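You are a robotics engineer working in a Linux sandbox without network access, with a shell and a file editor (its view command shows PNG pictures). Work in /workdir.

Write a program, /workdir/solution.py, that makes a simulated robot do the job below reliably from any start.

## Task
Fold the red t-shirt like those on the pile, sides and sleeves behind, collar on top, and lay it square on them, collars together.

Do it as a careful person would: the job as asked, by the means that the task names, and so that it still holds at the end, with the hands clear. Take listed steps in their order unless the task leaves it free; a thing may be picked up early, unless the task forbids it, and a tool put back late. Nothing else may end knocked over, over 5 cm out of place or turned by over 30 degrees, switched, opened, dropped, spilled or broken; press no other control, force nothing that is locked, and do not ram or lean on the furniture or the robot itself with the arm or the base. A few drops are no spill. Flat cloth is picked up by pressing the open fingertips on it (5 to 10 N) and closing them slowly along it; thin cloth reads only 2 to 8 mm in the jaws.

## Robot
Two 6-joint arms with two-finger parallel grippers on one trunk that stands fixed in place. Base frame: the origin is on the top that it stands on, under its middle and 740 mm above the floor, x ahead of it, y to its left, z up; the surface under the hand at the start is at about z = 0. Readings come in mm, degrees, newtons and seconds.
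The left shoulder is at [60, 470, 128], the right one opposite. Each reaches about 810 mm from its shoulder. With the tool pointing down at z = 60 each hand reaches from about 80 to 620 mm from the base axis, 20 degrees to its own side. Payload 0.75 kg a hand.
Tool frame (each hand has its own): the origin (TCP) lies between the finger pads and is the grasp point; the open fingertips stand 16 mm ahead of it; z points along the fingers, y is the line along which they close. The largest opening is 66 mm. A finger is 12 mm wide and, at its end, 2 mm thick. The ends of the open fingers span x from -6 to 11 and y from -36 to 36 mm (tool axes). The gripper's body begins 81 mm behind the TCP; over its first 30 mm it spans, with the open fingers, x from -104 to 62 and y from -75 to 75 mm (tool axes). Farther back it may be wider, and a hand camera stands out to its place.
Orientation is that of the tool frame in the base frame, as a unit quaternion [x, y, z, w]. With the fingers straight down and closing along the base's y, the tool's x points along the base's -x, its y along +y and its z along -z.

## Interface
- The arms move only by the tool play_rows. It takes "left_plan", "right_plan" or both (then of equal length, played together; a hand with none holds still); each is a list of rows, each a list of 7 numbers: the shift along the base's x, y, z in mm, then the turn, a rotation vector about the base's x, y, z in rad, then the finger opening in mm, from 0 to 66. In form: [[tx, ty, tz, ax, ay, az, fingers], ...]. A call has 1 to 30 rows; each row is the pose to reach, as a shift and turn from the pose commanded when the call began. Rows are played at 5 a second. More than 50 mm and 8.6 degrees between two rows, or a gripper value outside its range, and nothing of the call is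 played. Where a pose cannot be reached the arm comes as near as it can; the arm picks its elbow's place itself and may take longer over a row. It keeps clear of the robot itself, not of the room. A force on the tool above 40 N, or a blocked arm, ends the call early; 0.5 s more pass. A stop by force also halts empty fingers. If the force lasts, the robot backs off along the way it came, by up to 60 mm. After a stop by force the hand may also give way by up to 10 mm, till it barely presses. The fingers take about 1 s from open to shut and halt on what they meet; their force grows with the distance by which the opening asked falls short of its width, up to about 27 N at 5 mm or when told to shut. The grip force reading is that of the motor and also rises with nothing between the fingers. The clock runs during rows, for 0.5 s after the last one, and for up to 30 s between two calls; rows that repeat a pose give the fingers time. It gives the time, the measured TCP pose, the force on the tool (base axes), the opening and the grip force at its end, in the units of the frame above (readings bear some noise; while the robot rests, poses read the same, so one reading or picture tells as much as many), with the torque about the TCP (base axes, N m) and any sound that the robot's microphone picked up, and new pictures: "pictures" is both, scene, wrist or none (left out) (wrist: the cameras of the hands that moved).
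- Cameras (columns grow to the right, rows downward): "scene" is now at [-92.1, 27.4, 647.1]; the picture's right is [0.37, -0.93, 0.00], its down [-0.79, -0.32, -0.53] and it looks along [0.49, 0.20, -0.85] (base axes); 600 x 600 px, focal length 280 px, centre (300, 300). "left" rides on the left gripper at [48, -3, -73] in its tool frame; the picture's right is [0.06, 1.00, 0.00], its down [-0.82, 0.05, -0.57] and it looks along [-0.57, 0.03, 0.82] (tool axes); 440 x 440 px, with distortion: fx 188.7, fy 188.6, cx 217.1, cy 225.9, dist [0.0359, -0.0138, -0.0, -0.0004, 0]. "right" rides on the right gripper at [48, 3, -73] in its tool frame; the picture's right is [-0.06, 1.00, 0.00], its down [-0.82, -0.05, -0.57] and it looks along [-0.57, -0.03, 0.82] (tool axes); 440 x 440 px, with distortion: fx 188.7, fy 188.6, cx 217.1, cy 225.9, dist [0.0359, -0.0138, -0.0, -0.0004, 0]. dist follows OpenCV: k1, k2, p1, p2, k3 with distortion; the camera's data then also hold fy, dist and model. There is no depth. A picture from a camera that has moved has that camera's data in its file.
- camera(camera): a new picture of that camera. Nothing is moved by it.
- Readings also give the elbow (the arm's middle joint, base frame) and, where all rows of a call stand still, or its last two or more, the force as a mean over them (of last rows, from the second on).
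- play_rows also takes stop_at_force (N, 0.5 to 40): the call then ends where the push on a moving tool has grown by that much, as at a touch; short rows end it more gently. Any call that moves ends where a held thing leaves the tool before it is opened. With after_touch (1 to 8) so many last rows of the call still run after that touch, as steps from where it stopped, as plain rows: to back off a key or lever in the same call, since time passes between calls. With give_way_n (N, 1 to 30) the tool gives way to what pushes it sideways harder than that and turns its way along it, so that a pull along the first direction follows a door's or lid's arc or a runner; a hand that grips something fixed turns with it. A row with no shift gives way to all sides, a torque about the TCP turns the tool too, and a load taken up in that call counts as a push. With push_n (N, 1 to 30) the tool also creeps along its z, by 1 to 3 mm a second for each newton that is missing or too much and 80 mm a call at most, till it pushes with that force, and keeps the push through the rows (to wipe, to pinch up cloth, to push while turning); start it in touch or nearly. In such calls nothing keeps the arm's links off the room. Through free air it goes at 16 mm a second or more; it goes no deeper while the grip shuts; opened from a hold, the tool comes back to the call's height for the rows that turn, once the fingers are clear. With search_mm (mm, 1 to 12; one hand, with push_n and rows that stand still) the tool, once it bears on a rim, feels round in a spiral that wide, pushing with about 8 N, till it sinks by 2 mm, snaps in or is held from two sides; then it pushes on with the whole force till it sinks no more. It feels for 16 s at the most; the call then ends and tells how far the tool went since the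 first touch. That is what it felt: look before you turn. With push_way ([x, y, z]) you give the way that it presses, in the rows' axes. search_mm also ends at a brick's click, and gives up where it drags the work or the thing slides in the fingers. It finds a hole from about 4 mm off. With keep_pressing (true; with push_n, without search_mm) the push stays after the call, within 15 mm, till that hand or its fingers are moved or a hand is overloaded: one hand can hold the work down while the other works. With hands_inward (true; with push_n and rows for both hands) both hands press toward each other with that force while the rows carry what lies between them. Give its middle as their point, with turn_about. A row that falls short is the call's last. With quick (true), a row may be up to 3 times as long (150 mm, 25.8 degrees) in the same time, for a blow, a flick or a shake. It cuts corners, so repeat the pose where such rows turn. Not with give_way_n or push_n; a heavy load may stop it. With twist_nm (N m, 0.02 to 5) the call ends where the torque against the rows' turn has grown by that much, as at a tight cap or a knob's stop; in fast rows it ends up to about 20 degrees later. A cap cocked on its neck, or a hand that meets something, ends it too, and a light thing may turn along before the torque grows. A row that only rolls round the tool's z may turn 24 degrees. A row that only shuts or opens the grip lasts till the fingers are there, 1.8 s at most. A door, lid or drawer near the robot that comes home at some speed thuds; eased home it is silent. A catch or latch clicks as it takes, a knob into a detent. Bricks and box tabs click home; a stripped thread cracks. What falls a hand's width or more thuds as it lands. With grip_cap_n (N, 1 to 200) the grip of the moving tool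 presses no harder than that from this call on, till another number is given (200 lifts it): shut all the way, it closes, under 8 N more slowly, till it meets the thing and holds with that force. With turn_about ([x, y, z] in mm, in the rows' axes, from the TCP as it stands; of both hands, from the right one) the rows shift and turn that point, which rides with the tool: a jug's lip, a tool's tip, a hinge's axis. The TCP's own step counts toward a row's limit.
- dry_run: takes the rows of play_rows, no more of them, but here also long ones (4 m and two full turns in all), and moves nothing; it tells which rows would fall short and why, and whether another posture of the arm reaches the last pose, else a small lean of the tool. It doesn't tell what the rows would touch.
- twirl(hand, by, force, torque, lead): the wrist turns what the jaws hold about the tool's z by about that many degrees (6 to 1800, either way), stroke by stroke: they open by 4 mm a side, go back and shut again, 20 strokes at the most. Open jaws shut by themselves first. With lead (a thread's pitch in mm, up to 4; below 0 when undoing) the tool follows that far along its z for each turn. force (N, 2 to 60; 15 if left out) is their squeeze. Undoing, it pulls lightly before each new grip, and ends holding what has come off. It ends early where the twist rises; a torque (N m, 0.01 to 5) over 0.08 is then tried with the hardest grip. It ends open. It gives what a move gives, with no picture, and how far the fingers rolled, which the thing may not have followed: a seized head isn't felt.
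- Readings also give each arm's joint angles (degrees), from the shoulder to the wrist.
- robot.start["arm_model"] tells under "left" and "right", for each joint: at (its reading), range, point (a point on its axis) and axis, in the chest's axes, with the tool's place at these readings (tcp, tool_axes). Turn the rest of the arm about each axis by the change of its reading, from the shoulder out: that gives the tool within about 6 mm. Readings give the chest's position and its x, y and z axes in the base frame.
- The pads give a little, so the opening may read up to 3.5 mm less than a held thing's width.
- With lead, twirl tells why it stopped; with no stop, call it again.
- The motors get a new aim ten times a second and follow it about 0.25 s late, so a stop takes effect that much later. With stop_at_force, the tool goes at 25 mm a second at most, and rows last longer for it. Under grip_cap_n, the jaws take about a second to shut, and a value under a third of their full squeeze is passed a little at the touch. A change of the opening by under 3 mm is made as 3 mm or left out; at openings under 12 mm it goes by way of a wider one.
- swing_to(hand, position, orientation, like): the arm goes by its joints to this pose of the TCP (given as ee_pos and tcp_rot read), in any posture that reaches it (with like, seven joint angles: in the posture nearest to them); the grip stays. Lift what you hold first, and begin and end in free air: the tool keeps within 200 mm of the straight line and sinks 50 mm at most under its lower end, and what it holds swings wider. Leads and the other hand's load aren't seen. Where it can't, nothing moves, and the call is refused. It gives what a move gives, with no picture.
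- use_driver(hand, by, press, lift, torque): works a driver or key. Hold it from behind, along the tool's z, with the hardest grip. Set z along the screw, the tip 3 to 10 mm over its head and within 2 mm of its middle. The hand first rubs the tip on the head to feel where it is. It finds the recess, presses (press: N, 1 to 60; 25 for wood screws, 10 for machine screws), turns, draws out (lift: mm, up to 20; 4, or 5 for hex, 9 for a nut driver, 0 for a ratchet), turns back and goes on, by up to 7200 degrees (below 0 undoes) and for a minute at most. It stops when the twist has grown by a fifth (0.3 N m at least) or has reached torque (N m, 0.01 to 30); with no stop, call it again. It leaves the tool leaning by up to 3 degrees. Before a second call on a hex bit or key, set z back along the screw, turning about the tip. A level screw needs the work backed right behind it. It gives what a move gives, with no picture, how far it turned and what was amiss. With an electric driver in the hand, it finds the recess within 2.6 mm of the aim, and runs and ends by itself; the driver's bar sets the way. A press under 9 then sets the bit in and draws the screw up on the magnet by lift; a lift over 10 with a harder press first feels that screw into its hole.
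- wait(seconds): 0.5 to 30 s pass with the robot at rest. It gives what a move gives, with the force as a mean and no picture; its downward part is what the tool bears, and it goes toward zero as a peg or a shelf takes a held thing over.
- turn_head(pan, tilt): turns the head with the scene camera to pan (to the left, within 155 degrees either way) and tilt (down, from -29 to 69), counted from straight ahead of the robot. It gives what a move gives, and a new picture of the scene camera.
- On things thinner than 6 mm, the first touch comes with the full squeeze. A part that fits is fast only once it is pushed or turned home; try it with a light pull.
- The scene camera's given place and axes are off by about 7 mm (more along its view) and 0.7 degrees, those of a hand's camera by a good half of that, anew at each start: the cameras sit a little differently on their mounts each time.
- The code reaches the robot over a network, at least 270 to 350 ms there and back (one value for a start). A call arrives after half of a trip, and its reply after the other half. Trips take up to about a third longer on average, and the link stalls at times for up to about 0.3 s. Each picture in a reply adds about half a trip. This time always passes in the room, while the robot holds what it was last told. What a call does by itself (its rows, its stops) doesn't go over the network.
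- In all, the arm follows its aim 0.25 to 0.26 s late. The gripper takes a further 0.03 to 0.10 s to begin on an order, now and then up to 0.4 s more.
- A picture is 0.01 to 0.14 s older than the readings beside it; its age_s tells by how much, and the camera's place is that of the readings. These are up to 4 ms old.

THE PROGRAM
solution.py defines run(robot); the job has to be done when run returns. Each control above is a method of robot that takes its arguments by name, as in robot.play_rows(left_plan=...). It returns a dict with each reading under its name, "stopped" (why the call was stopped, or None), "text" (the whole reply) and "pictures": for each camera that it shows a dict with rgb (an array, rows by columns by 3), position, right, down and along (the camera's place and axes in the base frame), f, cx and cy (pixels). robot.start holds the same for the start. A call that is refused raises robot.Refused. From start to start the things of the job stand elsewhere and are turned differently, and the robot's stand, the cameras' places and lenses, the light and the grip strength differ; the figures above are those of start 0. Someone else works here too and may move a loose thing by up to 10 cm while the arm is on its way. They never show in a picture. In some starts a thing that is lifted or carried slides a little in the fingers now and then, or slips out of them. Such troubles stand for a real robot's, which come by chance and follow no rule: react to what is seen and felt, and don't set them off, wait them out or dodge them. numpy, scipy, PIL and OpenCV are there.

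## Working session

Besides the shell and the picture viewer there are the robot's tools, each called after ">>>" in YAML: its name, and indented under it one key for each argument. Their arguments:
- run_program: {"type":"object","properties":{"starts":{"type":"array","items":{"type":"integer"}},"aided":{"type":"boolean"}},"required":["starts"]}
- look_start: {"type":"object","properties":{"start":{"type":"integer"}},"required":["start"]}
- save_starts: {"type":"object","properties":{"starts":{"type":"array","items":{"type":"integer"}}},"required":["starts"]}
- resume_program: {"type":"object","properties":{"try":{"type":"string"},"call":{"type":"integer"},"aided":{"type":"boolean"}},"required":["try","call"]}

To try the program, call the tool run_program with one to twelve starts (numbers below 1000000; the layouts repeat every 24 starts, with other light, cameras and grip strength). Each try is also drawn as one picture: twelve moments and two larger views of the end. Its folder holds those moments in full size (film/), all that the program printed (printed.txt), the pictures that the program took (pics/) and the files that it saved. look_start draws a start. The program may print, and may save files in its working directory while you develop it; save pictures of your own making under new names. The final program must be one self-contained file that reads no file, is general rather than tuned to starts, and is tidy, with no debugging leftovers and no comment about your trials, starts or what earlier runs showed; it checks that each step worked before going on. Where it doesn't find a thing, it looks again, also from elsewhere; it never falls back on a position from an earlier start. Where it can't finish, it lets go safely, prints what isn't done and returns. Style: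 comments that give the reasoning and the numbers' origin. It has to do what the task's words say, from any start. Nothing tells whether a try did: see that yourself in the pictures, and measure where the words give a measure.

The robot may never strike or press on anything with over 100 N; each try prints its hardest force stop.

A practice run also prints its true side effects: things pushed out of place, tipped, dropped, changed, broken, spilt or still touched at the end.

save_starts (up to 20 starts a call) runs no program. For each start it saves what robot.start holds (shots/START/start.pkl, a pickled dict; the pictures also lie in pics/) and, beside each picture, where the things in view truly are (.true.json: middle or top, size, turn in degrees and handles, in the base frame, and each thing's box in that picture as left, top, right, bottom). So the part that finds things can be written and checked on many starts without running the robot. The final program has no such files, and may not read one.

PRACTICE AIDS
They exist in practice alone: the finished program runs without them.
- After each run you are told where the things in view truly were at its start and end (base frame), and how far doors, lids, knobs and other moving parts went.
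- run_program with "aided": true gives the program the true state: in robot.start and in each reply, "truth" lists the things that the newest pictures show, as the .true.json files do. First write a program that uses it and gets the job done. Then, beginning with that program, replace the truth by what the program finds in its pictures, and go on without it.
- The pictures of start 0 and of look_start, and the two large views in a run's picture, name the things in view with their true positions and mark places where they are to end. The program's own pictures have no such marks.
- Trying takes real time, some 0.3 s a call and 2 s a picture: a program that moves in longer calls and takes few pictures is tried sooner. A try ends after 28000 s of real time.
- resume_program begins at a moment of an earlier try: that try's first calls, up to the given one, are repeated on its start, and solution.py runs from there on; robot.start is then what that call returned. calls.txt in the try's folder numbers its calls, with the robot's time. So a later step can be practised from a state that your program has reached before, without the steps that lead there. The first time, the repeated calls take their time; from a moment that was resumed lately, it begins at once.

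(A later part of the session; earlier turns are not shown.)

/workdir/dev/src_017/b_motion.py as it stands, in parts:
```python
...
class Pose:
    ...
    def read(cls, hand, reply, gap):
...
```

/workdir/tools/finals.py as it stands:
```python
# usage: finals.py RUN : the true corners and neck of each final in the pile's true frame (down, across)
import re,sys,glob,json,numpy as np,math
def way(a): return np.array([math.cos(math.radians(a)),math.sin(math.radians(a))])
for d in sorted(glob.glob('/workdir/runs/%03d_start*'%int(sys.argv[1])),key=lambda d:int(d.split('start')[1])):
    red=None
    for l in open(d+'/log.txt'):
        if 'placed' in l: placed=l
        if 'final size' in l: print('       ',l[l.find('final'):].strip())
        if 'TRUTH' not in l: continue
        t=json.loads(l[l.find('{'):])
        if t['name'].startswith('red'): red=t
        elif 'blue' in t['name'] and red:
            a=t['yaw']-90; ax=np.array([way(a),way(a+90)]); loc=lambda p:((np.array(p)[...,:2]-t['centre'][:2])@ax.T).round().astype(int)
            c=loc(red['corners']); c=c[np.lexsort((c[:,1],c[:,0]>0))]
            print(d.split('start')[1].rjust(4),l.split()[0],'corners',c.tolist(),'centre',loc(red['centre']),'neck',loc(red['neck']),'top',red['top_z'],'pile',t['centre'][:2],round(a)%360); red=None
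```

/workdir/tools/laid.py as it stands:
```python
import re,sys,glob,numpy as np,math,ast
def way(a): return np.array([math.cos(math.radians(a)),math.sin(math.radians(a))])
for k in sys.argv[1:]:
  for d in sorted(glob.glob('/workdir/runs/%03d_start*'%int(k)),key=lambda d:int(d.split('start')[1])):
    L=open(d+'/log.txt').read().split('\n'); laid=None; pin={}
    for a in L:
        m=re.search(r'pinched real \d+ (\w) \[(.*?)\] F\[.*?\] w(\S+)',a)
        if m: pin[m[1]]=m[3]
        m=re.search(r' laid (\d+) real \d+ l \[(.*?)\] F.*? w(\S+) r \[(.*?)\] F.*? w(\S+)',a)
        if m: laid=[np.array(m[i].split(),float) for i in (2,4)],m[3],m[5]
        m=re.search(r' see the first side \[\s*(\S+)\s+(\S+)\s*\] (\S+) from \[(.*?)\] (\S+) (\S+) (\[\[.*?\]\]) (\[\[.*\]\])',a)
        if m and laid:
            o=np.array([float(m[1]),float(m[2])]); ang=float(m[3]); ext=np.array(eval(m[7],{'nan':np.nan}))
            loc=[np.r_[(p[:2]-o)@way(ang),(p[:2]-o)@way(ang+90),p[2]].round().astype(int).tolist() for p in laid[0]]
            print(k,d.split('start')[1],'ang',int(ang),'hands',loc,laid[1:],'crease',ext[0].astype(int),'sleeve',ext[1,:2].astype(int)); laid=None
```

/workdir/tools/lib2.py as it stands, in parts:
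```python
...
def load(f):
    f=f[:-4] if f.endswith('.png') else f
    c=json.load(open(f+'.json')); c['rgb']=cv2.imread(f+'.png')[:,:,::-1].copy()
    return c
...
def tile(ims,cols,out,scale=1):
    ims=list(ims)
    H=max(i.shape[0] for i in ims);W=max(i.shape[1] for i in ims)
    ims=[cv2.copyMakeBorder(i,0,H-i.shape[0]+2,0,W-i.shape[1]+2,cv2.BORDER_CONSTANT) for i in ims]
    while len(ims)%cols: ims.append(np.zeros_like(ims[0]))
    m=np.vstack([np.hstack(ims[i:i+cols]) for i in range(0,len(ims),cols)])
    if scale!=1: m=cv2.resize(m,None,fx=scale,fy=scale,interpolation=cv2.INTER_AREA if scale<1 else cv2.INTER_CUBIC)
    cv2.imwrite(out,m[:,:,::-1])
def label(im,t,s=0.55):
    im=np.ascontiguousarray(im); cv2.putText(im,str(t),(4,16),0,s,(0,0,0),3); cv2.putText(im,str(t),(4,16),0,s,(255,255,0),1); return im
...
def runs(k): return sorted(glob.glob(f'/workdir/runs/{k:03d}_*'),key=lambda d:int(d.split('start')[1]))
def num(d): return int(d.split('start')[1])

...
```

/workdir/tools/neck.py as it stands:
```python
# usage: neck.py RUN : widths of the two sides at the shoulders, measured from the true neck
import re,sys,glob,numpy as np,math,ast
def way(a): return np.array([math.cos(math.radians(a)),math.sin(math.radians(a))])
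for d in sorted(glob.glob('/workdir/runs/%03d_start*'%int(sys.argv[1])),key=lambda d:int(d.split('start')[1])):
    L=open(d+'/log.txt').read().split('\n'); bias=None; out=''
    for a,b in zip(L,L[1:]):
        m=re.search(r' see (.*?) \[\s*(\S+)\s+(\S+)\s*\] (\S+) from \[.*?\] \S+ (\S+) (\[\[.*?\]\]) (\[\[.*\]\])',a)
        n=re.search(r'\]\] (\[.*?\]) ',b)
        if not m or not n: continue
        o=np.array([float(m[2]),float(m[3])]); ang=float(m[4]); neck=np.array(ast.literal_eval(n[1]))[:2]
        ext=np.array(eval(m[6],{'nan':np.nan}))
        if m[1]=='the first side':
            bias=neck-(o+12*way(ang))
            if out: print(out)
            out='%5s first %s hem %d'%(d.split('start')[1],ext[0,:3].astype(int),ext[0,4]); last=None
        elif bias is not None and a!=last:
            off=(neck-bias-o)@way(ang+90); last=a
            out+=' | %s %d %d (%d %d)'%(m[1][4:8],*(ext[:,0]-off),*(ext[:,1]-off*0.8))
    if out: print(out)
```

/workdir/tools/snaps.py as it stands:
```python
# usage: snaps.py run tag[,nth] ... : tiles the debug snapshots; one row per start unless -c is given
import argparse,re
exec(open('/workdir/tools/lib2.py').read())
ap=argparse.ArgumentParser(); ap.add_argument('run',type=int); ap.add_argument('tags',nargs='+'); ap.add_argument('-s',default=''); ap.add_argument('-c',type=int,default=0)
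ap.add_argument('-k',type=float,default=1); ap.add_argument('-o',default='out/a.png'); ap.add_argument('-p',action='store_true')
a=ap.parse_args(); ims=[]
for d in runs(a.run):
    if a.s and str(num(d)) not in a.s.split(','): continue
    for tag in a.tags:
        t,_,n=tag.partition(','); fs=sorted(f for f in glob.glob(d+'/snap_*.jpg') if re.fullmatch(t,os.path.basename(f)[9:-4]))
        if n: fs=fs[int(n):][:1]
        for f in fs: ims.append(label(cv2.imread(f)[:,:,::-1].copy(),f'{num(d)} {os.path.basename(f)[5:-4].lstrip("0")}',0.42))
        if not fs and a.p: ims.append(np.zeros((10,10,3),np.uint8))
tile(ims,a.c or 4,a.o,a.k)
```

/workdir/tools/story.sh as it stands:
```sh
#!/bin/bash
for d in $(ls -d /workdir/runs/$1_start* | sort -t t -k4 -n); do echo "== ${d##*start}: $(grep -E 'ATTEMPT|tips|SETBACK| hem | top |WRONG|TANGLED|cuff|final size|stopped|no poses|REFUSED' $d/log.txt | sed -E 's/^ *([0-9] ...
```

>>> run_program:
  starts: [49,27,30,32,59,36,37,62,40,65,43,45]
  aided: true

```text
start 49: the program crashed; ended at 14 s after 7 calls; force stops 0; side effects: none; picture: runs/017_start49/film.png
truly, at the start (base frame, mm): red t-shirt middle [90.0, 149.0, 32.0], its own corners (two of the hem, then the upper outer ends) [[44.0, 151.0, 2.0], [90.0, 135.0, 1.0], [141.0, 72.0, 1.0], [78.0, 257.0, 4.0]], the middle of its top edge [140.0, 176.0, 2.0], 21% lying open; softener bottle middle [550.0, -560.0, 125.0], turned -98.0 degrees; laundry soap middle [560.0, -450.0, 18.0], turned -78.0 degrees; folded blue t-shirt middle [118.0, -197.0, 31.0], turned -79.0 degrees; folded green t-shirt middle [120.0, -199.0, 10.0], turned -82.0 degrees
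truly, at the end (base frame, mm): red t-shirt middle [90.0, 149.0, 32.0], its own corners (two of the hem, then the upper outer ends) [[44.0, 151.0, 2.0], [90.0, 135.0, 1.0], [141.0, 72.0, 1.0], [78.0, 257.0, 4.0]], the middle of its top edge [140.0, 176.0, 2.0], 21% lying open; plastic bowl middle [490.0, 600.0, 48.0], turned -90.0 degrees; folded blue t-shirt middle [118.0, -197.0, 31.0], turned -79.0 degrees; folded green t-shirt middle [120.0, -199.0, 10.0], turned -82.0 degrees; softener bottle middle [550.0, -560.0, 125.0], turned -98.0 degrees; laundry soap middle [560.0, -450.0, 18.0], turned -78.0 degrees
Traceback (most recent call last):
  File "solution.py", line 1480, in run
    job.survey()
    ~~~~~~~~~~^^
  File "solution.py", line 683, in survey
    self.arms.room.pile = self.look_for('the pile', lambda camera: find_pile(camera, self.table, 5))
                          ~~~~~~~~~~~~~^^^^^^^^^^^^^^^^^^^^^^^^^^^^^^^^^^^^^^^^^^^^^^^^^^^^^^^^^^^^^
  File "solution.py", line 675, in look_for
    raise Setback(what + ' is nowhere to be seen')
<run_path>.Setback: the pile is nowhere to be seen

start 27: the program ran to its end; ended at 174 s after 55 calls; force stops 0; side effects: none; picture: runs/017_start27/film.png
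truly, at the start (base frame, mm): red t-shirt middle [169.0, 197.0, 32.0], its own corners (two of the hem, then the upper outer ends) [[124.0, 209.0, 2.0], [165.0, 183.0, 1.0], [200.0, 110.0, 1.0], [182.0, 305.0, 4.0]], the middle of its top edge [224.0, 212.0, 2.0], 21% lying open; softener bottle middle [600.0, -510.0, 125.0], turned -98.0 degrees; laundry soap middle [610.0, -400.0, 18.0], turned -78.0 degrees; folded blue t-shirt middle [182.0, -163.0, 31.0], turned -92.0 degrees; folded green t-shirt middle [180.0, -174.0, 10.0], turned -95.0 degrees
truly, at the end (base frame, mm): red t-shirt middle [185.0, -158.0, 52.0], its own corners (two of the hem, then the upper outer ends) [[247.0, -70.0, 33.0], [240.0, -221.0, 48.0], [252.0, -124.0, 54.0], [261.0, -113.0, 43.0]], the middle of its top edge [304.0, -161.0, 20.0], 34% lying open; folded blue t-shirt middle [182.0, -163.0, 31.0], turned -92.0 degrees; folded green t-shirt middle [180.0, -174.0, 10.0], turned -95.0 degrees; plastic bowl middle [540.0, 650.0, 48.0], turned -90.0 degrees; softener bottle middle [600.0, -510.0, 125.0], turned -98.0 degrees; laundry soap middle [610.0, -400.0, 18.0], turned -78.0 degrees
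the shirt does not lie square on the pile 173;

start 30: the program ran to its end; ended at 201 s after 60 calls; force stops 0; side effects: none; picture: runs/017_start30/film.png
truly, at the start (base frame, mm): red t-shirt middle [129.0, 221.0, 32.0], its own corners (two of the hem, then the upper outer ends) [[85.0, 237.0, 2.0], [124.0, 208.0, 1.0], [154.0, 133.0, 1.0], [149.0, 328.0, 4.0]], the middle of its top edge [185.0, 233.0, 2.0], 21% lying open; softener bottle middle [550.0, -510.0, 125.0], turned -98.0 degrees; laundry soap middle [560.0, -400.0, 18.0], turned -78.0 degrees; plastic bowl middle [490.0, 650.0, 48.0], turned -90.0 degrees; folded blue t-shirt middle [215.0, -131.0, 31.0], turned -76.0 degrees; folded green t-shirt middle [217.0, -133.0, 10.0], turned -78.0 degrees
truly, at the end (base frame, mm): red t-shirt middle [222.0, -149.0, 51.0], its own corners (two of the hem, then the upper outer ends) [[249.0, -31.0, 46.0], [255.0, -221.0, 23.0], [314.0, -131.0, 43.0], [286.0, -101.0, 43.0]], the middle of its top edge [344.0, -128.0, 26.0], 34% lying open; plastic bowl middle [490.0, 650.0, 48.0], turned -90.0 degrees; folded blue t-shirt middle [215.0, -131.0, 31.0], turned -76.0 degrees; folded green t-shirt middle [217.0, -133.0, 10.0], turned -78.0 degrees; softener bottle middle [550.0, -510.0, 125.0], turned -98.0 degrees; laundry soap middle [560.0, -400.0, 18.0], turned -78.0 degrees
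the shirt does not lie square on the pile 200;

start 32: the program ran to its end; ended at 173 s after 55 calls; force stops 0; side effects: none; picture: runs/017_start32/film.png
truly, at the start (base frame, mm): red t-shirt middle [74.0, 167.0, 32.0], its own corners (two of the hem, then the upper outer ends) [[28.0, 173.0, 2.0], [72.0, 153.0, 1.0], [117.0, 86.0, 1.0], [71.0, 276.0, 4.0]], the middle of its top edge [126.0, 190.0, 2.0], 21% lying open; softener bottle middle [550.0, -460.0, 125.0], turned -98.0 degrees; laundry soap middle [560.0, -350.0, 18.0], turned -78.0 degrees; folded blue t-shirt middle [134.0, -191.0, 31.0], turned -71.0 degrees; folded green t-shirt middle [137.0, -197.0, 10.0], turned -73.0 degrees
truly, at the end (base frame, mm): red t-shirt middle [120.0, -191.0, 54.0], its own corners (two of the hem, then the upper outer ends) [[154.0, -83.0, 47.0], [170.0, -242.0, 48.0], [168.0, -153.0, 45.0], [195.0, -115.0, 43.0]], the middle of its top edge [252.0, -192.0, 43.0], 33% lying open; folded blue t-shirt middle [134.0, -191.0, 31.0], turned -71.0 degrees; folded green t-shirt middle [137.0, -197.0, 10.0], turned -73.0 degrees; plastic bowl middle [490.0, 700.0, 48.0], turned -90.0 degrees; softener bottle middle [550.0, -460.0, 125.0], turned -98.0 degrees; laundry soap middle [560.0, -350.0, 18.0], turned -78.0 degrees
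the shirt does not lie square on the pile 172;

start 59: the program ran to its end; ended at 239 s after 69 calls; force stops 0; side effects: child tee is still touched; picture: runs/017_start59/film.png
truly, at the start (base frame, mm): red t-shirt middle [174.0, 90.0, 32.0], its own corners (two of the hem, then the upper outer ends) [[128.0, 86.0, 2.0], [176.0, 76.0, 1.0], [234.0, 20.0, 1.0], [148.0, 195.0, 4.0]], the middle of its top edge [220.0, 124.0, 2.0], 21% lying open; softener bottle middle [600.0, -510.0, 125.0], turned -98.0 degrees; laundry soap middle [610.0, -400.0, 18.0], turned -78.0 degrees; folded blue t-shirt middle [78.0, -225.0, 31.0], turned -87.0 degrees; folded green t-shirt middle [79.0, -232.0, 10.0], turned -90.0 degrees; plastic bowl middle [540.0, 650.0, 48.0], turned -90.0 degrees
truly, at the end (base frame, mm): red t-shirt middle [291.0, 282.0, 21.0], its own corners (two of the hem, then the upper outer ends) [[377.0, 229.0, 7.0], [232.0, 186.0, 2.0], [291.0, 146.0, 9.0], [276.0, 516.0, 3.0]], the middle of its top edge [306.0, 293.0, 2.0], 29% lying open; folded blue t-shirt middle [78.0, -225.0, 31.0], turned -87.0 degrees; folded green t-shirt middle [79.0, -232.0, 10.0], turned -90.0 degrees; softener bottle middle [600.0, -510.0, 125.0], turned -98.0 degrees; laundry soap middle [610.0, -400.0, 18.0], turned -78.0 degrees
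the first side is folded askew 211; time

start 36: the program ran to its end; ended at 170 s after 55 calls; force stops 0; side effects: none; picture: runs/017_start36/film.png
truly, at the start (base frame, mm): red t-shirt middle [120.0, 107.0, 32.0], its own corners (two of the hem, then the upper outer ends) [[76.0, 123.0, 2.0], [115.0, 93.0, 1.0], [143.0, 17.0, 1.0], [142.0, 213.0, 4.0]], the middle of its top edge [176.0, 117.0, 2.0], 21% lying open; softener bottle middle [500.0, -510.0, 125.0], turned -98.0 degrees; laundry soap middle [510.0, -400.0, 18.0], turned -78.0 degrees
truly, at the end (base frame, mm): red t-shirt middle [53.0, -215.0, 55.0], its own corners (two of the hem, then the upper outer ends) [[112.0, -156.0, 50.0], [138.0, -253.0, 49.0], [110.0, -152.0, 58.0], [88.0, -241.0, 59.0]], the middle of its top edge [173.0, -191.0, 38.0], 28% lying open; plastic bowl middle [440.0, 650.0, 48.0], turned -90.0 degrees; softener bottle middle [500.0, -510.0, 125.0], turned -98.0 degrees; folded blue t-shirt middle [58.0, -218.0, 31.0], turned -80.0 degrees; folded green t-shirt middle [60.0, -220.0, 10.0], turned -82.0 degrees; laundry soap middle [510.0, -400.0, 18.0], turned -78.0 degrees
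done 168.4 0;

start 37: the program ran to its end; ended at 176 s after 55 calls; force stops 0; side effects: none; picture: runs/017_start37/film.png
truly, at the start (base frame, mm): red t-shirt middle [56.0, 166.0, 32.0], its own corners (two of the hem, then the upper outer ends) [[15.0, 187.0, 2.0], [50.0, 154.0, 1.0], [70.0, 75.0, 1.0], [90.0, 269.0, 4.0]], the middle of its top edge [113.0, 170.0, 2.0], 21% lying open; softener bottle middle [450.0, -560.0, 125.0], turned -98.0 degrees; laundry soap middle [460.0, -450.0, 18.0], turned -78.0 degrees; plastic bowl middle [390.0, 600.0, 48.0], turned -90.0 degrees
truly, at the end (base frame, mm): red t-shirt middle [61.0, -204.0, 55.0], its own corners (two of the hem, then the upper outer ends) [[127.0, -112.0, 2.0], [102.0, -276.0, 43.0], [140.0, -207.0, 59.0], [132.0, -184.0, 43.0]], the middle of its top edge [168.0, -264.0, 34.0], 32% lying open; plastic bowl middle [390.0, 600.0, 48.0], turned -90.0 degrees; softener bottle middle [450.0, -560.0, 125.0], turned -98.0 degrees; laundry soap middle [460.0, -450.0, 18.0], turned -78.0 degrees; folded blue t-shirt middle [64.0, -201.0, 31.0], turned -109.0 degrees; folded green t-shirt middle [59.0, -206.0, 10.0], turned -112.0 degrees
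the shirt does not lie square on the pile 175;

start 62: the program ran to its end; ended at 176 s after 58 calls; force stops 0; side effects: none; picture: runs/017_start62/film.png
truly, at the start (base frame, mm): red t-shirt middle [110.0, 143.0, 32.0], its own corners (two of the hem, then the upper outer ends) [[65.0, 133.0, 2.0], [113.0, 129.0, 1.0], [178.0, 81.0, 1.0], [71.0, 244.0, 4.0]], the middle of its top edge [152.0, 182.0, 2.0], 21% lying open; softener bottle middle [550.0, -460.0, 125.0], turned -98.0 degrees; laundry soap middle [560.0, -350.0, 18.0], turned -78.0 degrees; plastic bowl middle [490.0, 700.0, 48.0], turned -90.0 degrees; folded blue t-shirt middle [185.0, -183.0, 31.0], turned -67.0 degrees; folded green t-shirt middle [187.0, -191.0, 10.0], turned -70.0 degrees
truly, at the end (base frame, mm): red t-shirt middle [198.0, -192.0, 57.0], its own corners (two of the hem, then the upper outer ends) [[253.0, -124.0, 50.0], [279.0, -215.0, 48.0], [274.0, -149.0, 43.0], [207.0, -209.0, 65.0]], the middle of its top edge [297.0, -142.0, 31.0], 29% lying open; folded blue t-shirt middle [185.0, -183.0, 31.0], turned -67.0 degrees; folded green t-shirt middle [187.0, -191.0, 10.0], turned -70.0 degrees; plastic bowl middle [490.0, 700.0, 48.0], turned -90.0 degrees; softener bottle middle [550.0, -460.0, 125.0], turned -98.0 degrees; laundry soap middle [560.0, -350.0, 18.0], turned -78.0 degrees
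done 174.5 0;

start 40: the program ran to its end; ended at 236 s after 63 calls; force stops 0; side effects: child tee is still touched; picture: runs/017_start40/film.png
truly, at the start (base frame, mm): red t-shirt middle [15.0, 179.0, 32.0], its own corners (two of the hem, then the upper outer ends) [[-31.0, 172.0, 2.0], [17.0, 165.0, 1.0], [79.0, 113.0, 1.0], [-18.0, 283.0, 4.0]], the middle of its top edge [59.0, 216.0, 2.0], 21% lying open; softener bottle middle [500.0, -510.0, 125.0], turned -98.0 degrees; laundry soap middle [510.0, -400.0, 18.0], turned -78.0 degrees; plastic bowl middle [440.0, 650.0, 48.0], turned -90.0 degrees; folded blue t-shirt middle [107.0, -203.0, 31.0], turned -118.0 degrees; folded green t-shirt middle [100.0, -205.0, 10.0], turned -121.0 degrees
truly, at the end (base frame, mm): red t-shirt middle [484.0, 82.0, 282.0], its own corners (two of the hem, then the upper outer ends) [[444.0, 15.0, 216.0], [467.0, -137.0, 374.0], [478.0, -3.0, 65.0], [486.0, 306.0, 401.0]], the middle of its top edge [530.0, 203.0, 202.0], 18% lying open
the collar did not come to lie open 92; time

start 65: the program ran to its end; ended at 167 s after 54 calls; force stops 0; side effects: none; picture: runs/017_start65/film.png
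truly, at the start (base frame, mm): red t-shirt middle [243.0, 183.0, 32.0], its own corners (two of the hem, then the upper outer ends) [[199.0, 169.0, 2.0], [248.0, 169.0, 1.0], [316.0, 126.0, 1.0], [197.0, 281.0, 4.0]], the middle of its top edge [282.0, 225.0, 2.0], 21% lying open; softener bottle middle [600.0, -510.0, 125.0], turned -98.0 degrees; laundry soap middle [610.0, -400.0, 18.0], turned -78.0 degrees; folded blue t-shirt middle [243.0, -93.0, 31.0], turned -113.0 degrees; folded green t-shirt middle [237.0, -95.0, 10.0], turned -115.0 degrees
truly, at the end (base frame, mm): red t-shirt middle [231.0, -90.0, 56.0], its own corners (two of the hem, then the upper outer ends) [[313.0, -83.0, 45.0], [244.0, -142.0, 49.0], [322.0, -92.0, 47.0], [263.0, -144.0, 43.0]], the middle of its top edge [357.0, -126.0, 38.0], 31% lying open; plastic bowl middle [540.0, 650.0, 48.0], turned -90.0 degrees; folded blue t-shirt middle [242.0, -93.0, 31.0], turned -113.0 degrees; folded green t-shirt middle [237.0, -95.0, 10.0], turned -115.0 degrees; softener bottle middle [600.0, -510.0, 125.0], turned -98.0 degrees; laundry soap middle [610.0, -400.0, 18.0], turned -78.0 degrees
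done 165.7 0;

start 43: the program ran to its end; ended at 179 s after 55 calls; force stops 0; side effects: none; picture: runs/017_start43/film.png
truly, at the start (base frame, mm): red t-shirt middle [81.0, 205.0, 32.0], its own corners (two of the hem, then the upper outer ends) [[37.0, 192.0, 2.0], [85.0, 191.0, 1.0], [153.0, 146.0, 1.0], [37.0, 304.0, 4.0]], the middle of its top edge [121.0, 246.0, 2.0], 21% lying open; softener bottle middle [550.0, -460.0, 125.0], turned -98.0 degrees; laundry soap middle [560.0, -350.0, 18.0], turned -78.0 degrees
truly, at the end (base frame, mm): red t-shirt middle [55.0, -209.0, 51.0], its own corners (two of the hem, then the upper outer ends) [[134.0, -172.0, 47.0], [68.0, -315.0, 8.0], [139.0, -255.0, 47.0], [114.0, -208.0, 52.0]], the middle of its top edge [174.0, -236.0, 33.0], 32% lying open; folded blue t-shirt middle [63.0, -192.0, 31.0], turned -108.0 degrees; plastic bowl middle [490.0, 700.0, 48.0], turned -90.0 degrees; softener bottle middle [550.0, -460.0, 125.0], turned -98.0 degrees; folded green t-shirt middle [58.0, -198.0, 10.0], turned -110.0 degrees; laundry soap middle [560.0, -350.0, 18.0], turned -78.0 degrees
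the shirt does not lie square on the pile 178;

start 45: the program ran to its end; ended at 179 s after 55 calls; force stops 0; side effects: none; picture: runs/017_start45/film.png
truly, at the start (base frame, mm): red t-shirt middle [101.0, 155.0, 32.0], its own corners (two of the hem, then the upper outer ends) [[59.0, 173.0, 2.0], [96.0, 142.0, 1.0], [121.0, 65.0, 1.0], [128.0, 260.0, 4.0]], the middle of its top edge [158.0, 163.0, 2.0], 21% lying open; softener bottle middle [600.0, -510.0, 125.0], turned -98.0 degrees; laundry soap middle [610.0, -400.0, 18.0], turned -78.0 degrees; folded blue t-shirt middle [208.0, -114.0, 31.0], turned -88.0 degrees; folded green t-shirt middle [207.0, -122.0, 10.0], turned -91.0 degrees
truly, at the end (base frame, mm): red t-shirt middle [219.0, -120.0, 54.0], its own corners (two of the hem, then the upper outer ends) [[280.0, -59.0, 46.0], [285.0, -180.0, 46.0], [303.0, -76.0, 53.0], [273.0, -167.0, 49.0]], the middle of its top edge [327.0, -114.0, 21.0], 28% lying open; plastic bowl middle [540.0, 650.0, 48.0], turned -90.0 degrees; folded blue t-shirt middle [208.0, -114.0, 31.0], turned -88.0 degrees; folded green t-shirt middle [207.0, -122.0, 10.0], turned -91.0 degrees; softener bottle middle [600.0, -510.0, 125.0], turned -98.0 degrees; laundry soap middle [610.0, -400.0, 18.0], turned -78.0 degrees
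done 177.4 0;
```

```bash
cd /workdir; python3 tools/finals.py 17; python3 tools/neck.py 17; python3 tools/laid.py 17; tools/story.sh 017; python3 tools/snaps.py 17 'the_first_side,0' 'the_second_side,0' 'the_second_side,1' the_half_fold,0 held final -s 27,30,32,37,43 -c 6 -k 0.85
```

```text
  27 172.6 corners [[-89, -134], [-127, 92], [97, -83], [91, 92]] centre [-3 -5] neck [-122   -6] top 81.0 pile [182.0, -163.0] 178
        final size [ 5. 34.] turn 3 off [[-3.0, -12.0, 2.0, -7.0], [-30.0, 4.0, -20.0, 14.0]] proud [ 2. 21.  3.  2.]
  30 199.6 corners [[-107, -95], [-119, 122], [105, -63], [104, 98]] centre [-2 19] neck [-126   28] top 81.0 pile [215.0, -131.0] 194
        final size [23. 29.] turn 5 off [[-12.0, -30.0, 10.0, -7.0], [-16.0, 13.0, 5.0, 33.0]] proud [5. 4. 2. 6.]
  32 172.2 corners [[-97, -124], [-90, 107], [96, -86], [117, 80]] centre [13 -5] neck [-111   39] top 84.0 pile [134.0, -191.0] 199
        final size [13. 47.] turn -11 off [[-27.0, 15.0, -19.0, 24.0], [-8.0, 35.0, -52.0, -9.0]] proud [ 6. 20.  3.  5.]
  36 168.4 corners [[-110, -87], [-109, 93], [111, -81], [102, 65]] centre [ 4 -4] neck [-118   -7] top 77.0 pile [58.0, -218.0] 190
        final size [ 1. -1.] turn -2 off [[-8.0, -2.0, -7.0, -1.0], [0.0, -1.0, -7.0, -8.0]] proud [4. 3. 5. 7.]
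  37 174.7 corners [[-117, -81], [-105, 114], [102, -79], [99, 83]] centre [2 4] neck [-119   26] top 79.0 pile [64.0, -201.0] 161
        final size [ 5. 29.] turn -3 off [[-13.0, -3.0, -9.0, 2.0], [-7.0, 22.0, -18.0, 11.0]] proud [ 2. 19.  3.  4.]
  43 178.1 corners [[-116, -73], [-100, 126], [102, -78], [108, 94]] centre [ 2 19] neck [-119    8] top 76.0 pile [63.0, -192.0] 162
        final size [ 7. 14.] turn -1 off [[-10.0, -5.0, -3.0, 1.0], [13.0, 27.0, 8.0, 22.0]] proud [2. 5. 0. 1.]
  45 177.4 corners [[-124, -85], [-126, 90], [95, -78], [86, 80]] centre [-11   6] neck [-119    4] top 75.0 pile [208.0, -114.0] 182
        final size [-7.  3.] turn 2 off [[-5.0, -11.0, -12.0, -18.0], [4.0, 7.0, 11.0, 14.0]] proud [3. 2. 1. 8.]
  62 174.5 corners [[-118, -76], [-114, 113], [88, -77], [88, 83]] centre [-8 13] neck [-119    6] top 81.0 pile [185.0, -183.0] 203
        final size [0. 3.] turn 0 off [[-10.0, -11.0, -10.0, -11.0], [10.0, 13.0, 12.0, 15.0]] proud [4. 2. 1. 3.]
  65 165.7 corners [[-102, -102], [-111, 94], [107, -85], [102, 81]] centre [11  2] neck [-119  -15] top 84.0 pile [242.0, -93.0] 157
        final size [ 9. 13.] turn 2 off [[-1.0, -9.0, 8.0, -0.0], [-11.0, 2.0, -1.0, 12.0]] proud [2. 2. 4. 8.]
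   27 first [-88 -86 -83] hem -83 | seco -88 86 (-79 87) | seco -93 79 (-81 79) | half -95 76 (-93 74) | shir -121 103 (-104 96)
   30 first [-71 -72 -76] hem -81 | seco -69 79 (-70 83) | seco -85 65 (-81 71) | half -89 74 (-90 76) | shir -131 82 (-118 81)
   32 first [-79 -74 -74] hem -75 | seco -83 95 (-78 94) | seco -93 84 (-87 81) | half -97 83 (-91 82) | shir -148 89 (-114 87)
   36 first [-65 -64 -65] hem -74 | seco -67 90 (-66 88) | seco -72 81 (-70 82) | half -77 78 (-76 86) | shir -87 97 (-86 88)
   37 first [-83 -79 -75] hem -73 | seco -85 77 (-77 75) | seco -84 72 (-78 70) | half -84 91 (-77 88) | shir -102 90 (-122 83)
   43 first [-80 -77 -75] hem -76 | seco -80 88 (-77 85) | seco -88 79 (-82 77) | half -92 73 (-91 76) | shir -96 100 (-90 99)
   45 first [-64 -62 -61] hem -59 | seco -65 87 (-67 87) | seco -82 70 (-75 71) | half -84 71 (-84 71) | shir -80 106 (-83 86)
   59 first [-61 -61 -60] hem -65
   62 first [-82 -79 -75] hem -72 | seco -82 101 (-81 93) | seco -104 79 (-91 77) | half -110 75 (-100 72) | shir -70 105 (-71 109)
   65 first [-89 -85 -80] hem -73 | seco -91 89 (-87 85) | seco -98 82 (-93 77) | half -99 81 (-94 80) | shir -76 116 (-79 103)
17 27 ang -88 hands [[30, -70, 13], [420, -80, 25]] ('3.4/25.0', '3.4/25.1') crease [-88 -86 -83 -84 -83] sleeve [200 227]
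17 30 ang -103 hands [[53, -56, 14], [442, -62, 13]] ('3.8/10.1', '3.8/10.7') crease [-71 -72 -76 -78 -81] sleeve [174 240]
17 32 ang -89 hands [[25, -57, 13], [415, -62, 26]] ('3.8/8.9', '3.2/32.8') crease [-79 -74 -74 -71 -75] sleeve [190 240]
17 36 ang -76 hands [[45, -48, 12], [432, -60, 23]] ('3.9/6.6', '3.1/33.8') crease [-65 -64 -65 -69 -74] sleeve [187 236]
17 37 ang -80 hands [[48, -78, 12], [436, -63, 22]] ('4.4/8.5', '4.0/8.0') crease [-83 -79 -75 -73 -73] sleeve [185 230]
17 43 ang -90 hands [[26, -68, 17], [416, -66, 26]] ('3.6/6.8', '3.6/11.5') crease [-80 -77 -75 -74 -76] sleeve [178 239]
17 45 ang -98 hands [[40, -48, 14], [429, -63, 9]] ('3.8/7.4', '3.8/9.9') crease [-64 -62 -61 -60 -59] sleeve [175 246]
17 59 ang -88 hands [[42, -43, 12], [432, -55, 24]] ('2.9/32.7', '3.6/12.1') crease [-61 -61 -60 -63 -65] sleeve [179 247]
17 62 ang -104 hands [[36, -79, 12], [429, -62, 10]] ('3.0/33.0', '3.0/32.8') crease [-82 -79 -75 -72 -72] sleeve [183 245]
17 65 ang -98 hands [[39, -77, 13], [427, -65, 14]] ('3.8/5.9', '3.8/12.1') crease [-89 -85 -80 -74 -73] sleeve [193 230]
== 27: ;  @3 A0;top 1 6.6;tips 412;hem 2.6;top 1 1.7;FINAL;SETBACK the shirt does not lie square on the pile;
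== 30: ;  @3 A0;top 1 5.5;tips 428;hem 5.6;top -1 1.1;hem 1.3;top 1 3.2;FINAL;SETBACK the shirt does not lie square on the pile;
== 32: ;  @3 A0;top 1 6.4;tips 404;hem 2.3;top 1 1.5;FINAL;SETBACK the shirt does not lie square on the pile;
== 36: ;  @3 A0;top 1 6.8;tips 421;hem 1.6;top 1 1.5;FINAL;
== 37: ;  @3 A0;top -1 6.2;tips 411;hem 2.0;top 1 2.1;FINAL;SETBACK the shirt does not lie square on the pile;
== 40: ;  @3 A0;top 1 6.2;tips 431;hem 5.5;top -1 2.0;hem 1.0;top 1 4.4;top 1 4.7;top 1 4.7;SETBACK the collar did not come to lie open
  @97 A1;top -1 5.9;tips 442;hem 6.3;top -1 1.8;hem 1.6;top 1 1.4;WRONG WAY UP;tips 436;hem 5.8;top -1 1.2;hem 1.2;
== 43: ;  @3 A0;top -1 6.4;tips 430;hem 2.5;top 1 2.1;FINAL;SETBACK the shirt does not lie square on the pile;
== 45: ;  @3 A0;top 1 6.4;tips 414;hem 1.9;top 1 1.7;FINAL;
== 49: 
== 59: ;  @3 A0;top -1 7.5;tips 392;hem 6.3;top -1 5.3;cuff (168, 102));hem 6.0;top -1 3.6;cuff (92, 156));hem 5.1;top -1 4.6;cuff (170, 194));TANGLED;tips 389;hem 4.5;top -1 4.2;cuff (194, 194));TANGLED;tips 395;tips 395;tips 432;hem 5.5;top 1 1.2;hem 2.5;top 1 1.6;SETBACK the first side is folded askew
  @214 A1;top 1 1.4;tips 347;tips 349;
== 62: ;  @3 A0;top 1 7.3;tips 405;hem 2.0;top 1 1.7;FINAL;
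== 65: ;  @3 A0;top 1 7.2;tips 422;hem 1.8;top 1 1.8;FINAL;
```

View /workdir/out/a.png

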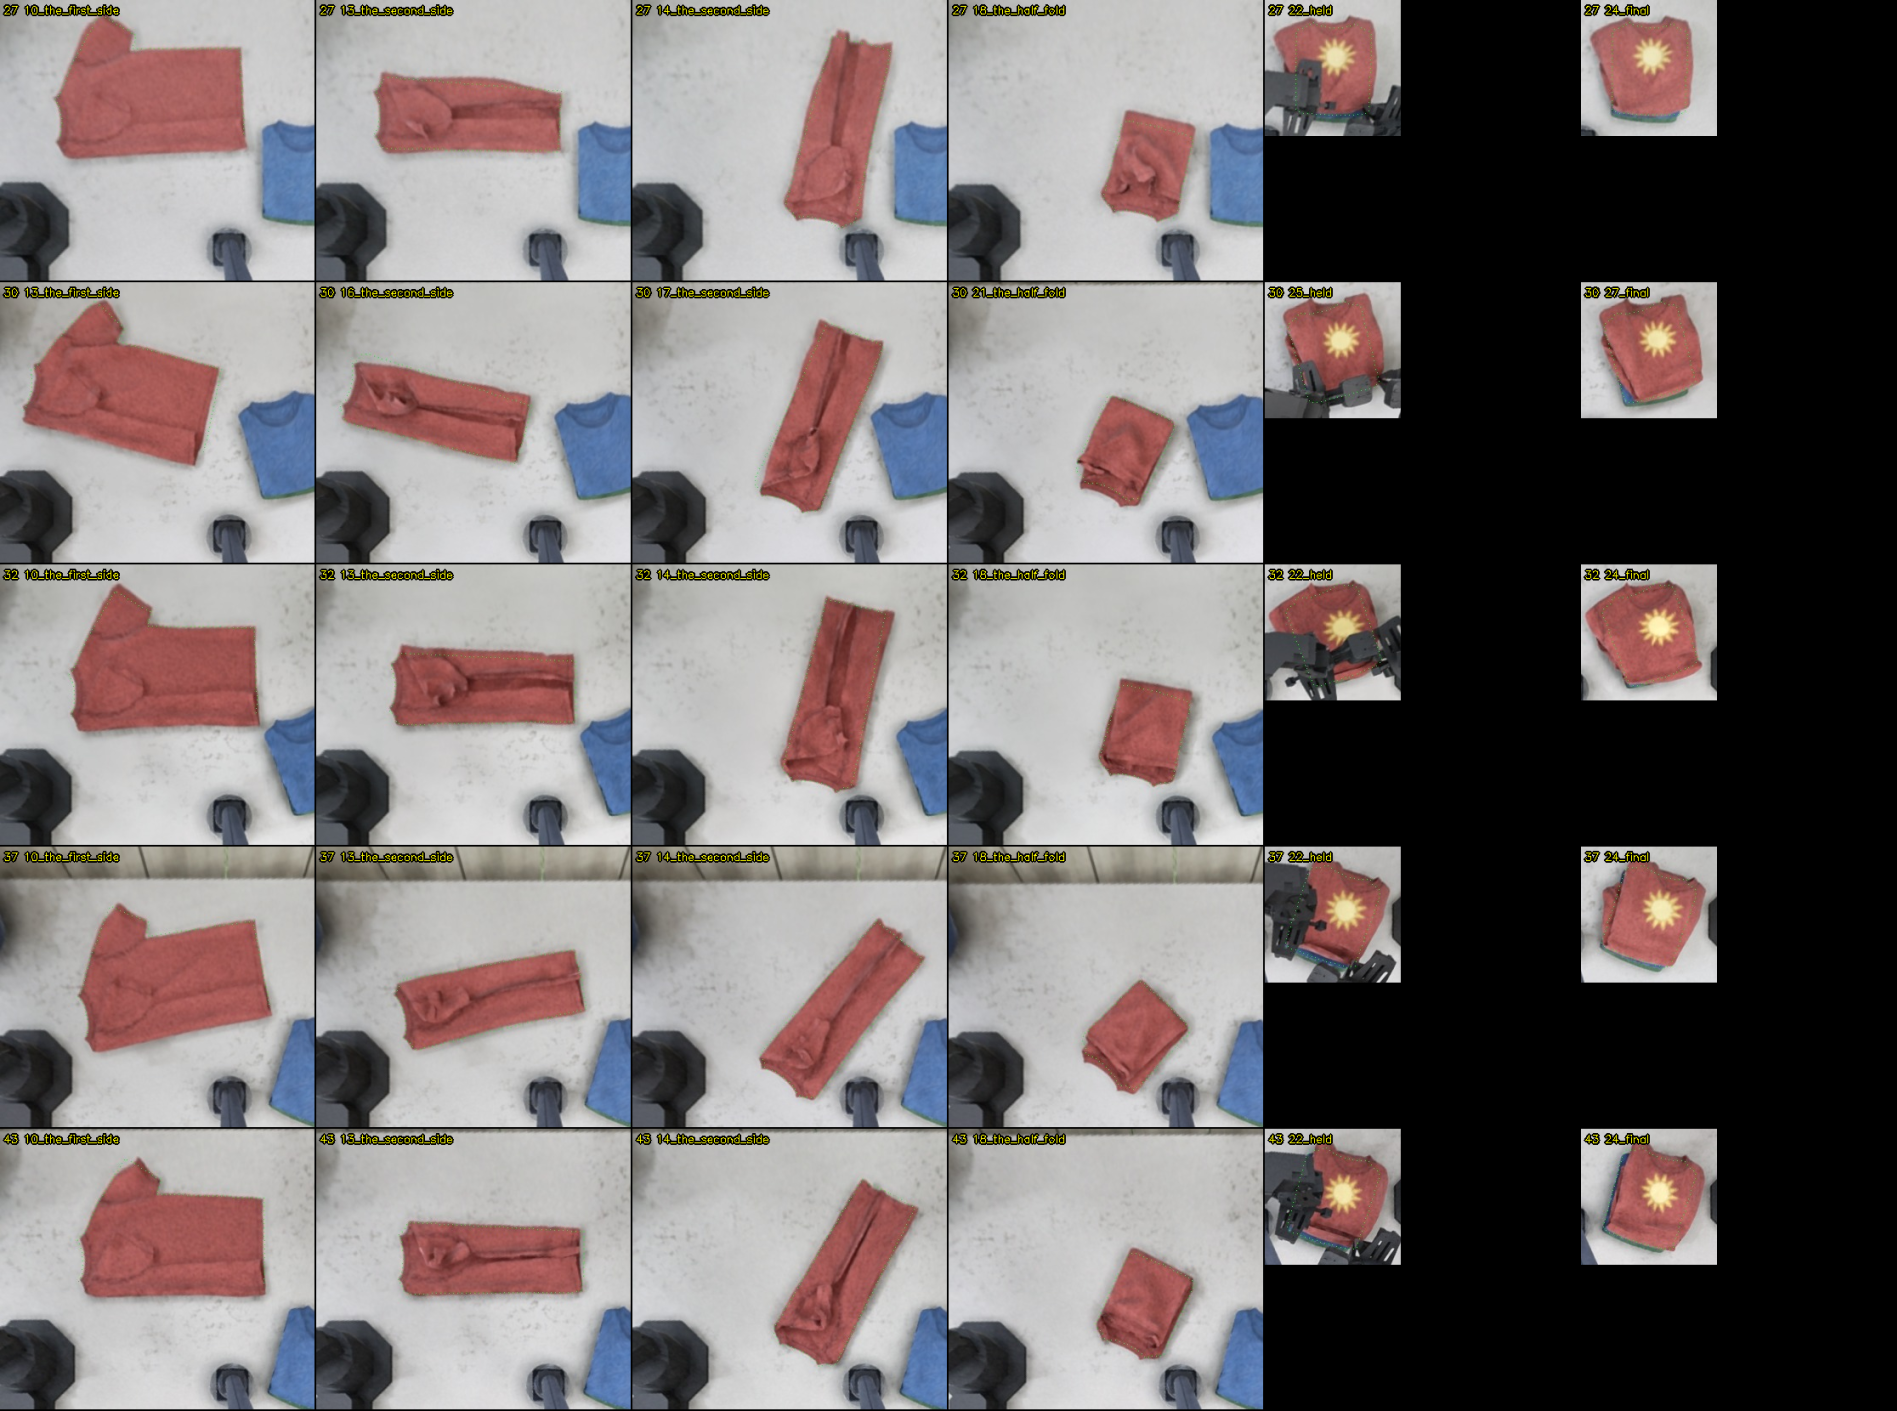

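```bash
cd /workdir; for d in runs/016_start{24,29,31,34} runs/017_start{27,30,32,36,37,43,45,62,65}; do echo $d $(grep -B1 -A3 -m1 " lifted " $d/log.txt | grep -E "pinched|lifted|placed" | awk '{print $1}') $(grep -m1 ATTEMPT $d/log.txt | cut -d'{' -f2); grep -m1 " lifted " $d/log.txt | cut -c24-200; done; cat > /tmp/v.py <<'E'
exec(open('/workdir/tools/lib2.py').read())
ims=[]
for d in runs(17):
    ls=sorted(glob.glob(d+'/snap_*_rawlifted.jpg'))
    if not ls: continue
    fs=sorted(glob.glob(d+'/pics/*_scene.json')); im=cv2.imread(ls[0]).astype(float)
    f=min(fs,key=lambda f:np.abs(cv2.imread(f[:-5]+'.png')[90:480,110:520]-im).mean()); c=load(f[:-5])['rgb']
    r=(c[...,0]>1.6*c[...,1].astype(float))&(c[...,0]>1.6*c[...,2].astype(float))&(c[...,0]>70); r[420:]=0; r[:,:300]=0
    y,x=np.nonzero(r); 
    ims.append(label(cv2.resize(cv2.getRectSubPix(c,(170,140),(float(np.median(x)),float(np.median(y)))),None,fx=2.3,fy=2.3,interpolation=cv2.INTER_CUBIC),num(d)))
tile(ims,5,'out/a.png')
E
python3 /tmp/v.py
```

```text
runs/016_start24 159.2 165.6 171.4 'spot': [95, 15], 'back': 0, 'drag': 6}
352 l [367. -85. 254.] F[0. 0. 1.] w4.2/22.3 r [ 353. -199.  249.] F[10. 11.  6.] w5.8/22.3 [[349, -86, 80], [329, -175, 74], [369, -100, 113], [347, -179, 115]] [372.0, -147.0,
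runs/016_start29 158.0 164.4 170.3 'spot': [95, 15], 'back': 14, 'drag': 6}
139 l [354. -58. 264.] F[-10.  14.  -9.] w4.5/33.0 r [ 313. -166.  265.] F[10. 11.  7.] w4.1/32.7 [[344, -75, 81], [312, -157, 89], [370, -81, 94], [321, -167, 127]] [364.0, -12
runs/016_start31 150.9 156.2 162.0 'spot': [42, 0], 'back': 14, 'drag': 6}
175 l [ 139. -174.  241.] F[  1. -13.   4.] w5.8/33.0 r [ 143. -292.  259.] F[2. 6. 5.] w5.6/33.4 [[123, -244, 70], [130, -301, 72], [142, -253, 81], [132, -319, 145]] [153.0, -
runs/016_start34 151.1 157.5 163.2 'spot': [42, 0], 'back': 0, 'drag': 14}
358 l [ 174. -131.  255.] F[ -5.  20. -10.] w5.7/32.4 r [ 181. -260.  261.] F[3. 8. 4.] w2.9/32.8 [[169, -171, 85], [166, -274, 72], [190, -189, 79], [183, -267, 132]] [219.0, -
runs/017_start27 155.7 161.6 167.7 'swing': (5, -3.5)}
094 l [ 298. -100.  264.] F[  3. -10.   6.] w3.1/25.3 r [ 299. -223.  272.] F[9. 9. 7.] w3.9/25.6 [[253, -64, 85], [285, -215, 99], [289, -128, 94], [269, -130, 70]] [315.0, -16
runs/017_start30 182.1 188.5 194.6 'swing': (3, -2.5)}
363 l [294. -40. 259.] F[ 2. -5.  5.] w1.9/30.9 r [ 329. -161.  258.] F[11. 11.  7.] w3.5/30.7 [[265, -26, 82], [319, -216, 92], [325, -132, 59], [286, -100, 62]] [339.0, -132.0
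runs/017_start32 154.7 160.7 166.7 'swing': (5, -3.5)}
943 l [213. -87. 266.] F[-2.  3. -2.] w1.9/33.0 r [ 261. -215.  269.] F[6. 9. 6.] w6.2/33.2 [[170, -91, 67], [233, -195, 109], [224, -131, 109], [211, -125, 69]] [262.0, -171.0,
runs/017_start36 151.2 157.4 163.1 'swing': (5, -3.5)}
032 l [ 138. -131.  250.] F[ 0. -0.  2.] w4.7/33.6 r [ 165. -254.  249.] F[3. 8. 6.] w4.4/33.1 [[141, -164, 66], [158, -254, 62], [163, -156, 93], [164, -241, 131]] [181.0, -213
runs/017_start37 157.1 163.9 169.6 'swing': (3, -2.5)}
939 l [ 176. -172.  258.] F[ 0. -5.  4.] w2.8/24.9 r [ 143. -295.  261.] F[ 3. 10.  6.] w5.0/24.9 [[177, -143, 79], [122, -281, 78], [173, -209, 99], [144, -183, 98]] [172.0, -2
runs/017_start43 160.6 167.2 173.1 'swing': (3, -2.5)}
214 l [ 169. -161.  257.] F[ 1. -3.  4.] w5.1/33.1 r [ 136. -283.  259.] F[2. 8. 6.] w3.0/32.6 [[170, -185, 81], [113, -321, 82], [157, -272, 75], [158, -220, 115]] [181.0, -239
runs/017_start45 160.5 166.5 172.7 'swing': (5, -3.5)}
112 l [303. -58. 259.] F[ 0. -2.  2.] w3.8/33.3 r [ 313. -173.  255.] F[ 9. 13.  6.] w4.5/33.0 [[295, -59, 70], [295, -174, 68], [323, -73, 76], [303, -160, 102]] [325.0, -112.0
runs/017_start62 157.6 163.3 169.2 'swing': (5, -3.5)}
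065 l [258. -80. 249.] F[-6. 16. -9.] w4.9/33.1 r [ 309. -199.  249.] F[ 8. 11.  6.] w2.2/32.9 [[263, -113, 49], [286, -209, 57], [288, -135, 54], [291, -177, 142]] [295.0, -138
runs/017_start65 149.3 155.6 161.5 'swing': (5, -3.5)}
802 l [361. -65. 255.] F[  8. -12.   6.] w3.8/32.7 r [ 319. -188.  260.] F[ 9. 11.  6.] w5.8/33.0 [[332, -115, 63], [316, -206, 116], [350, -120, 79], [327, -184, 123]] [357.0, 
```

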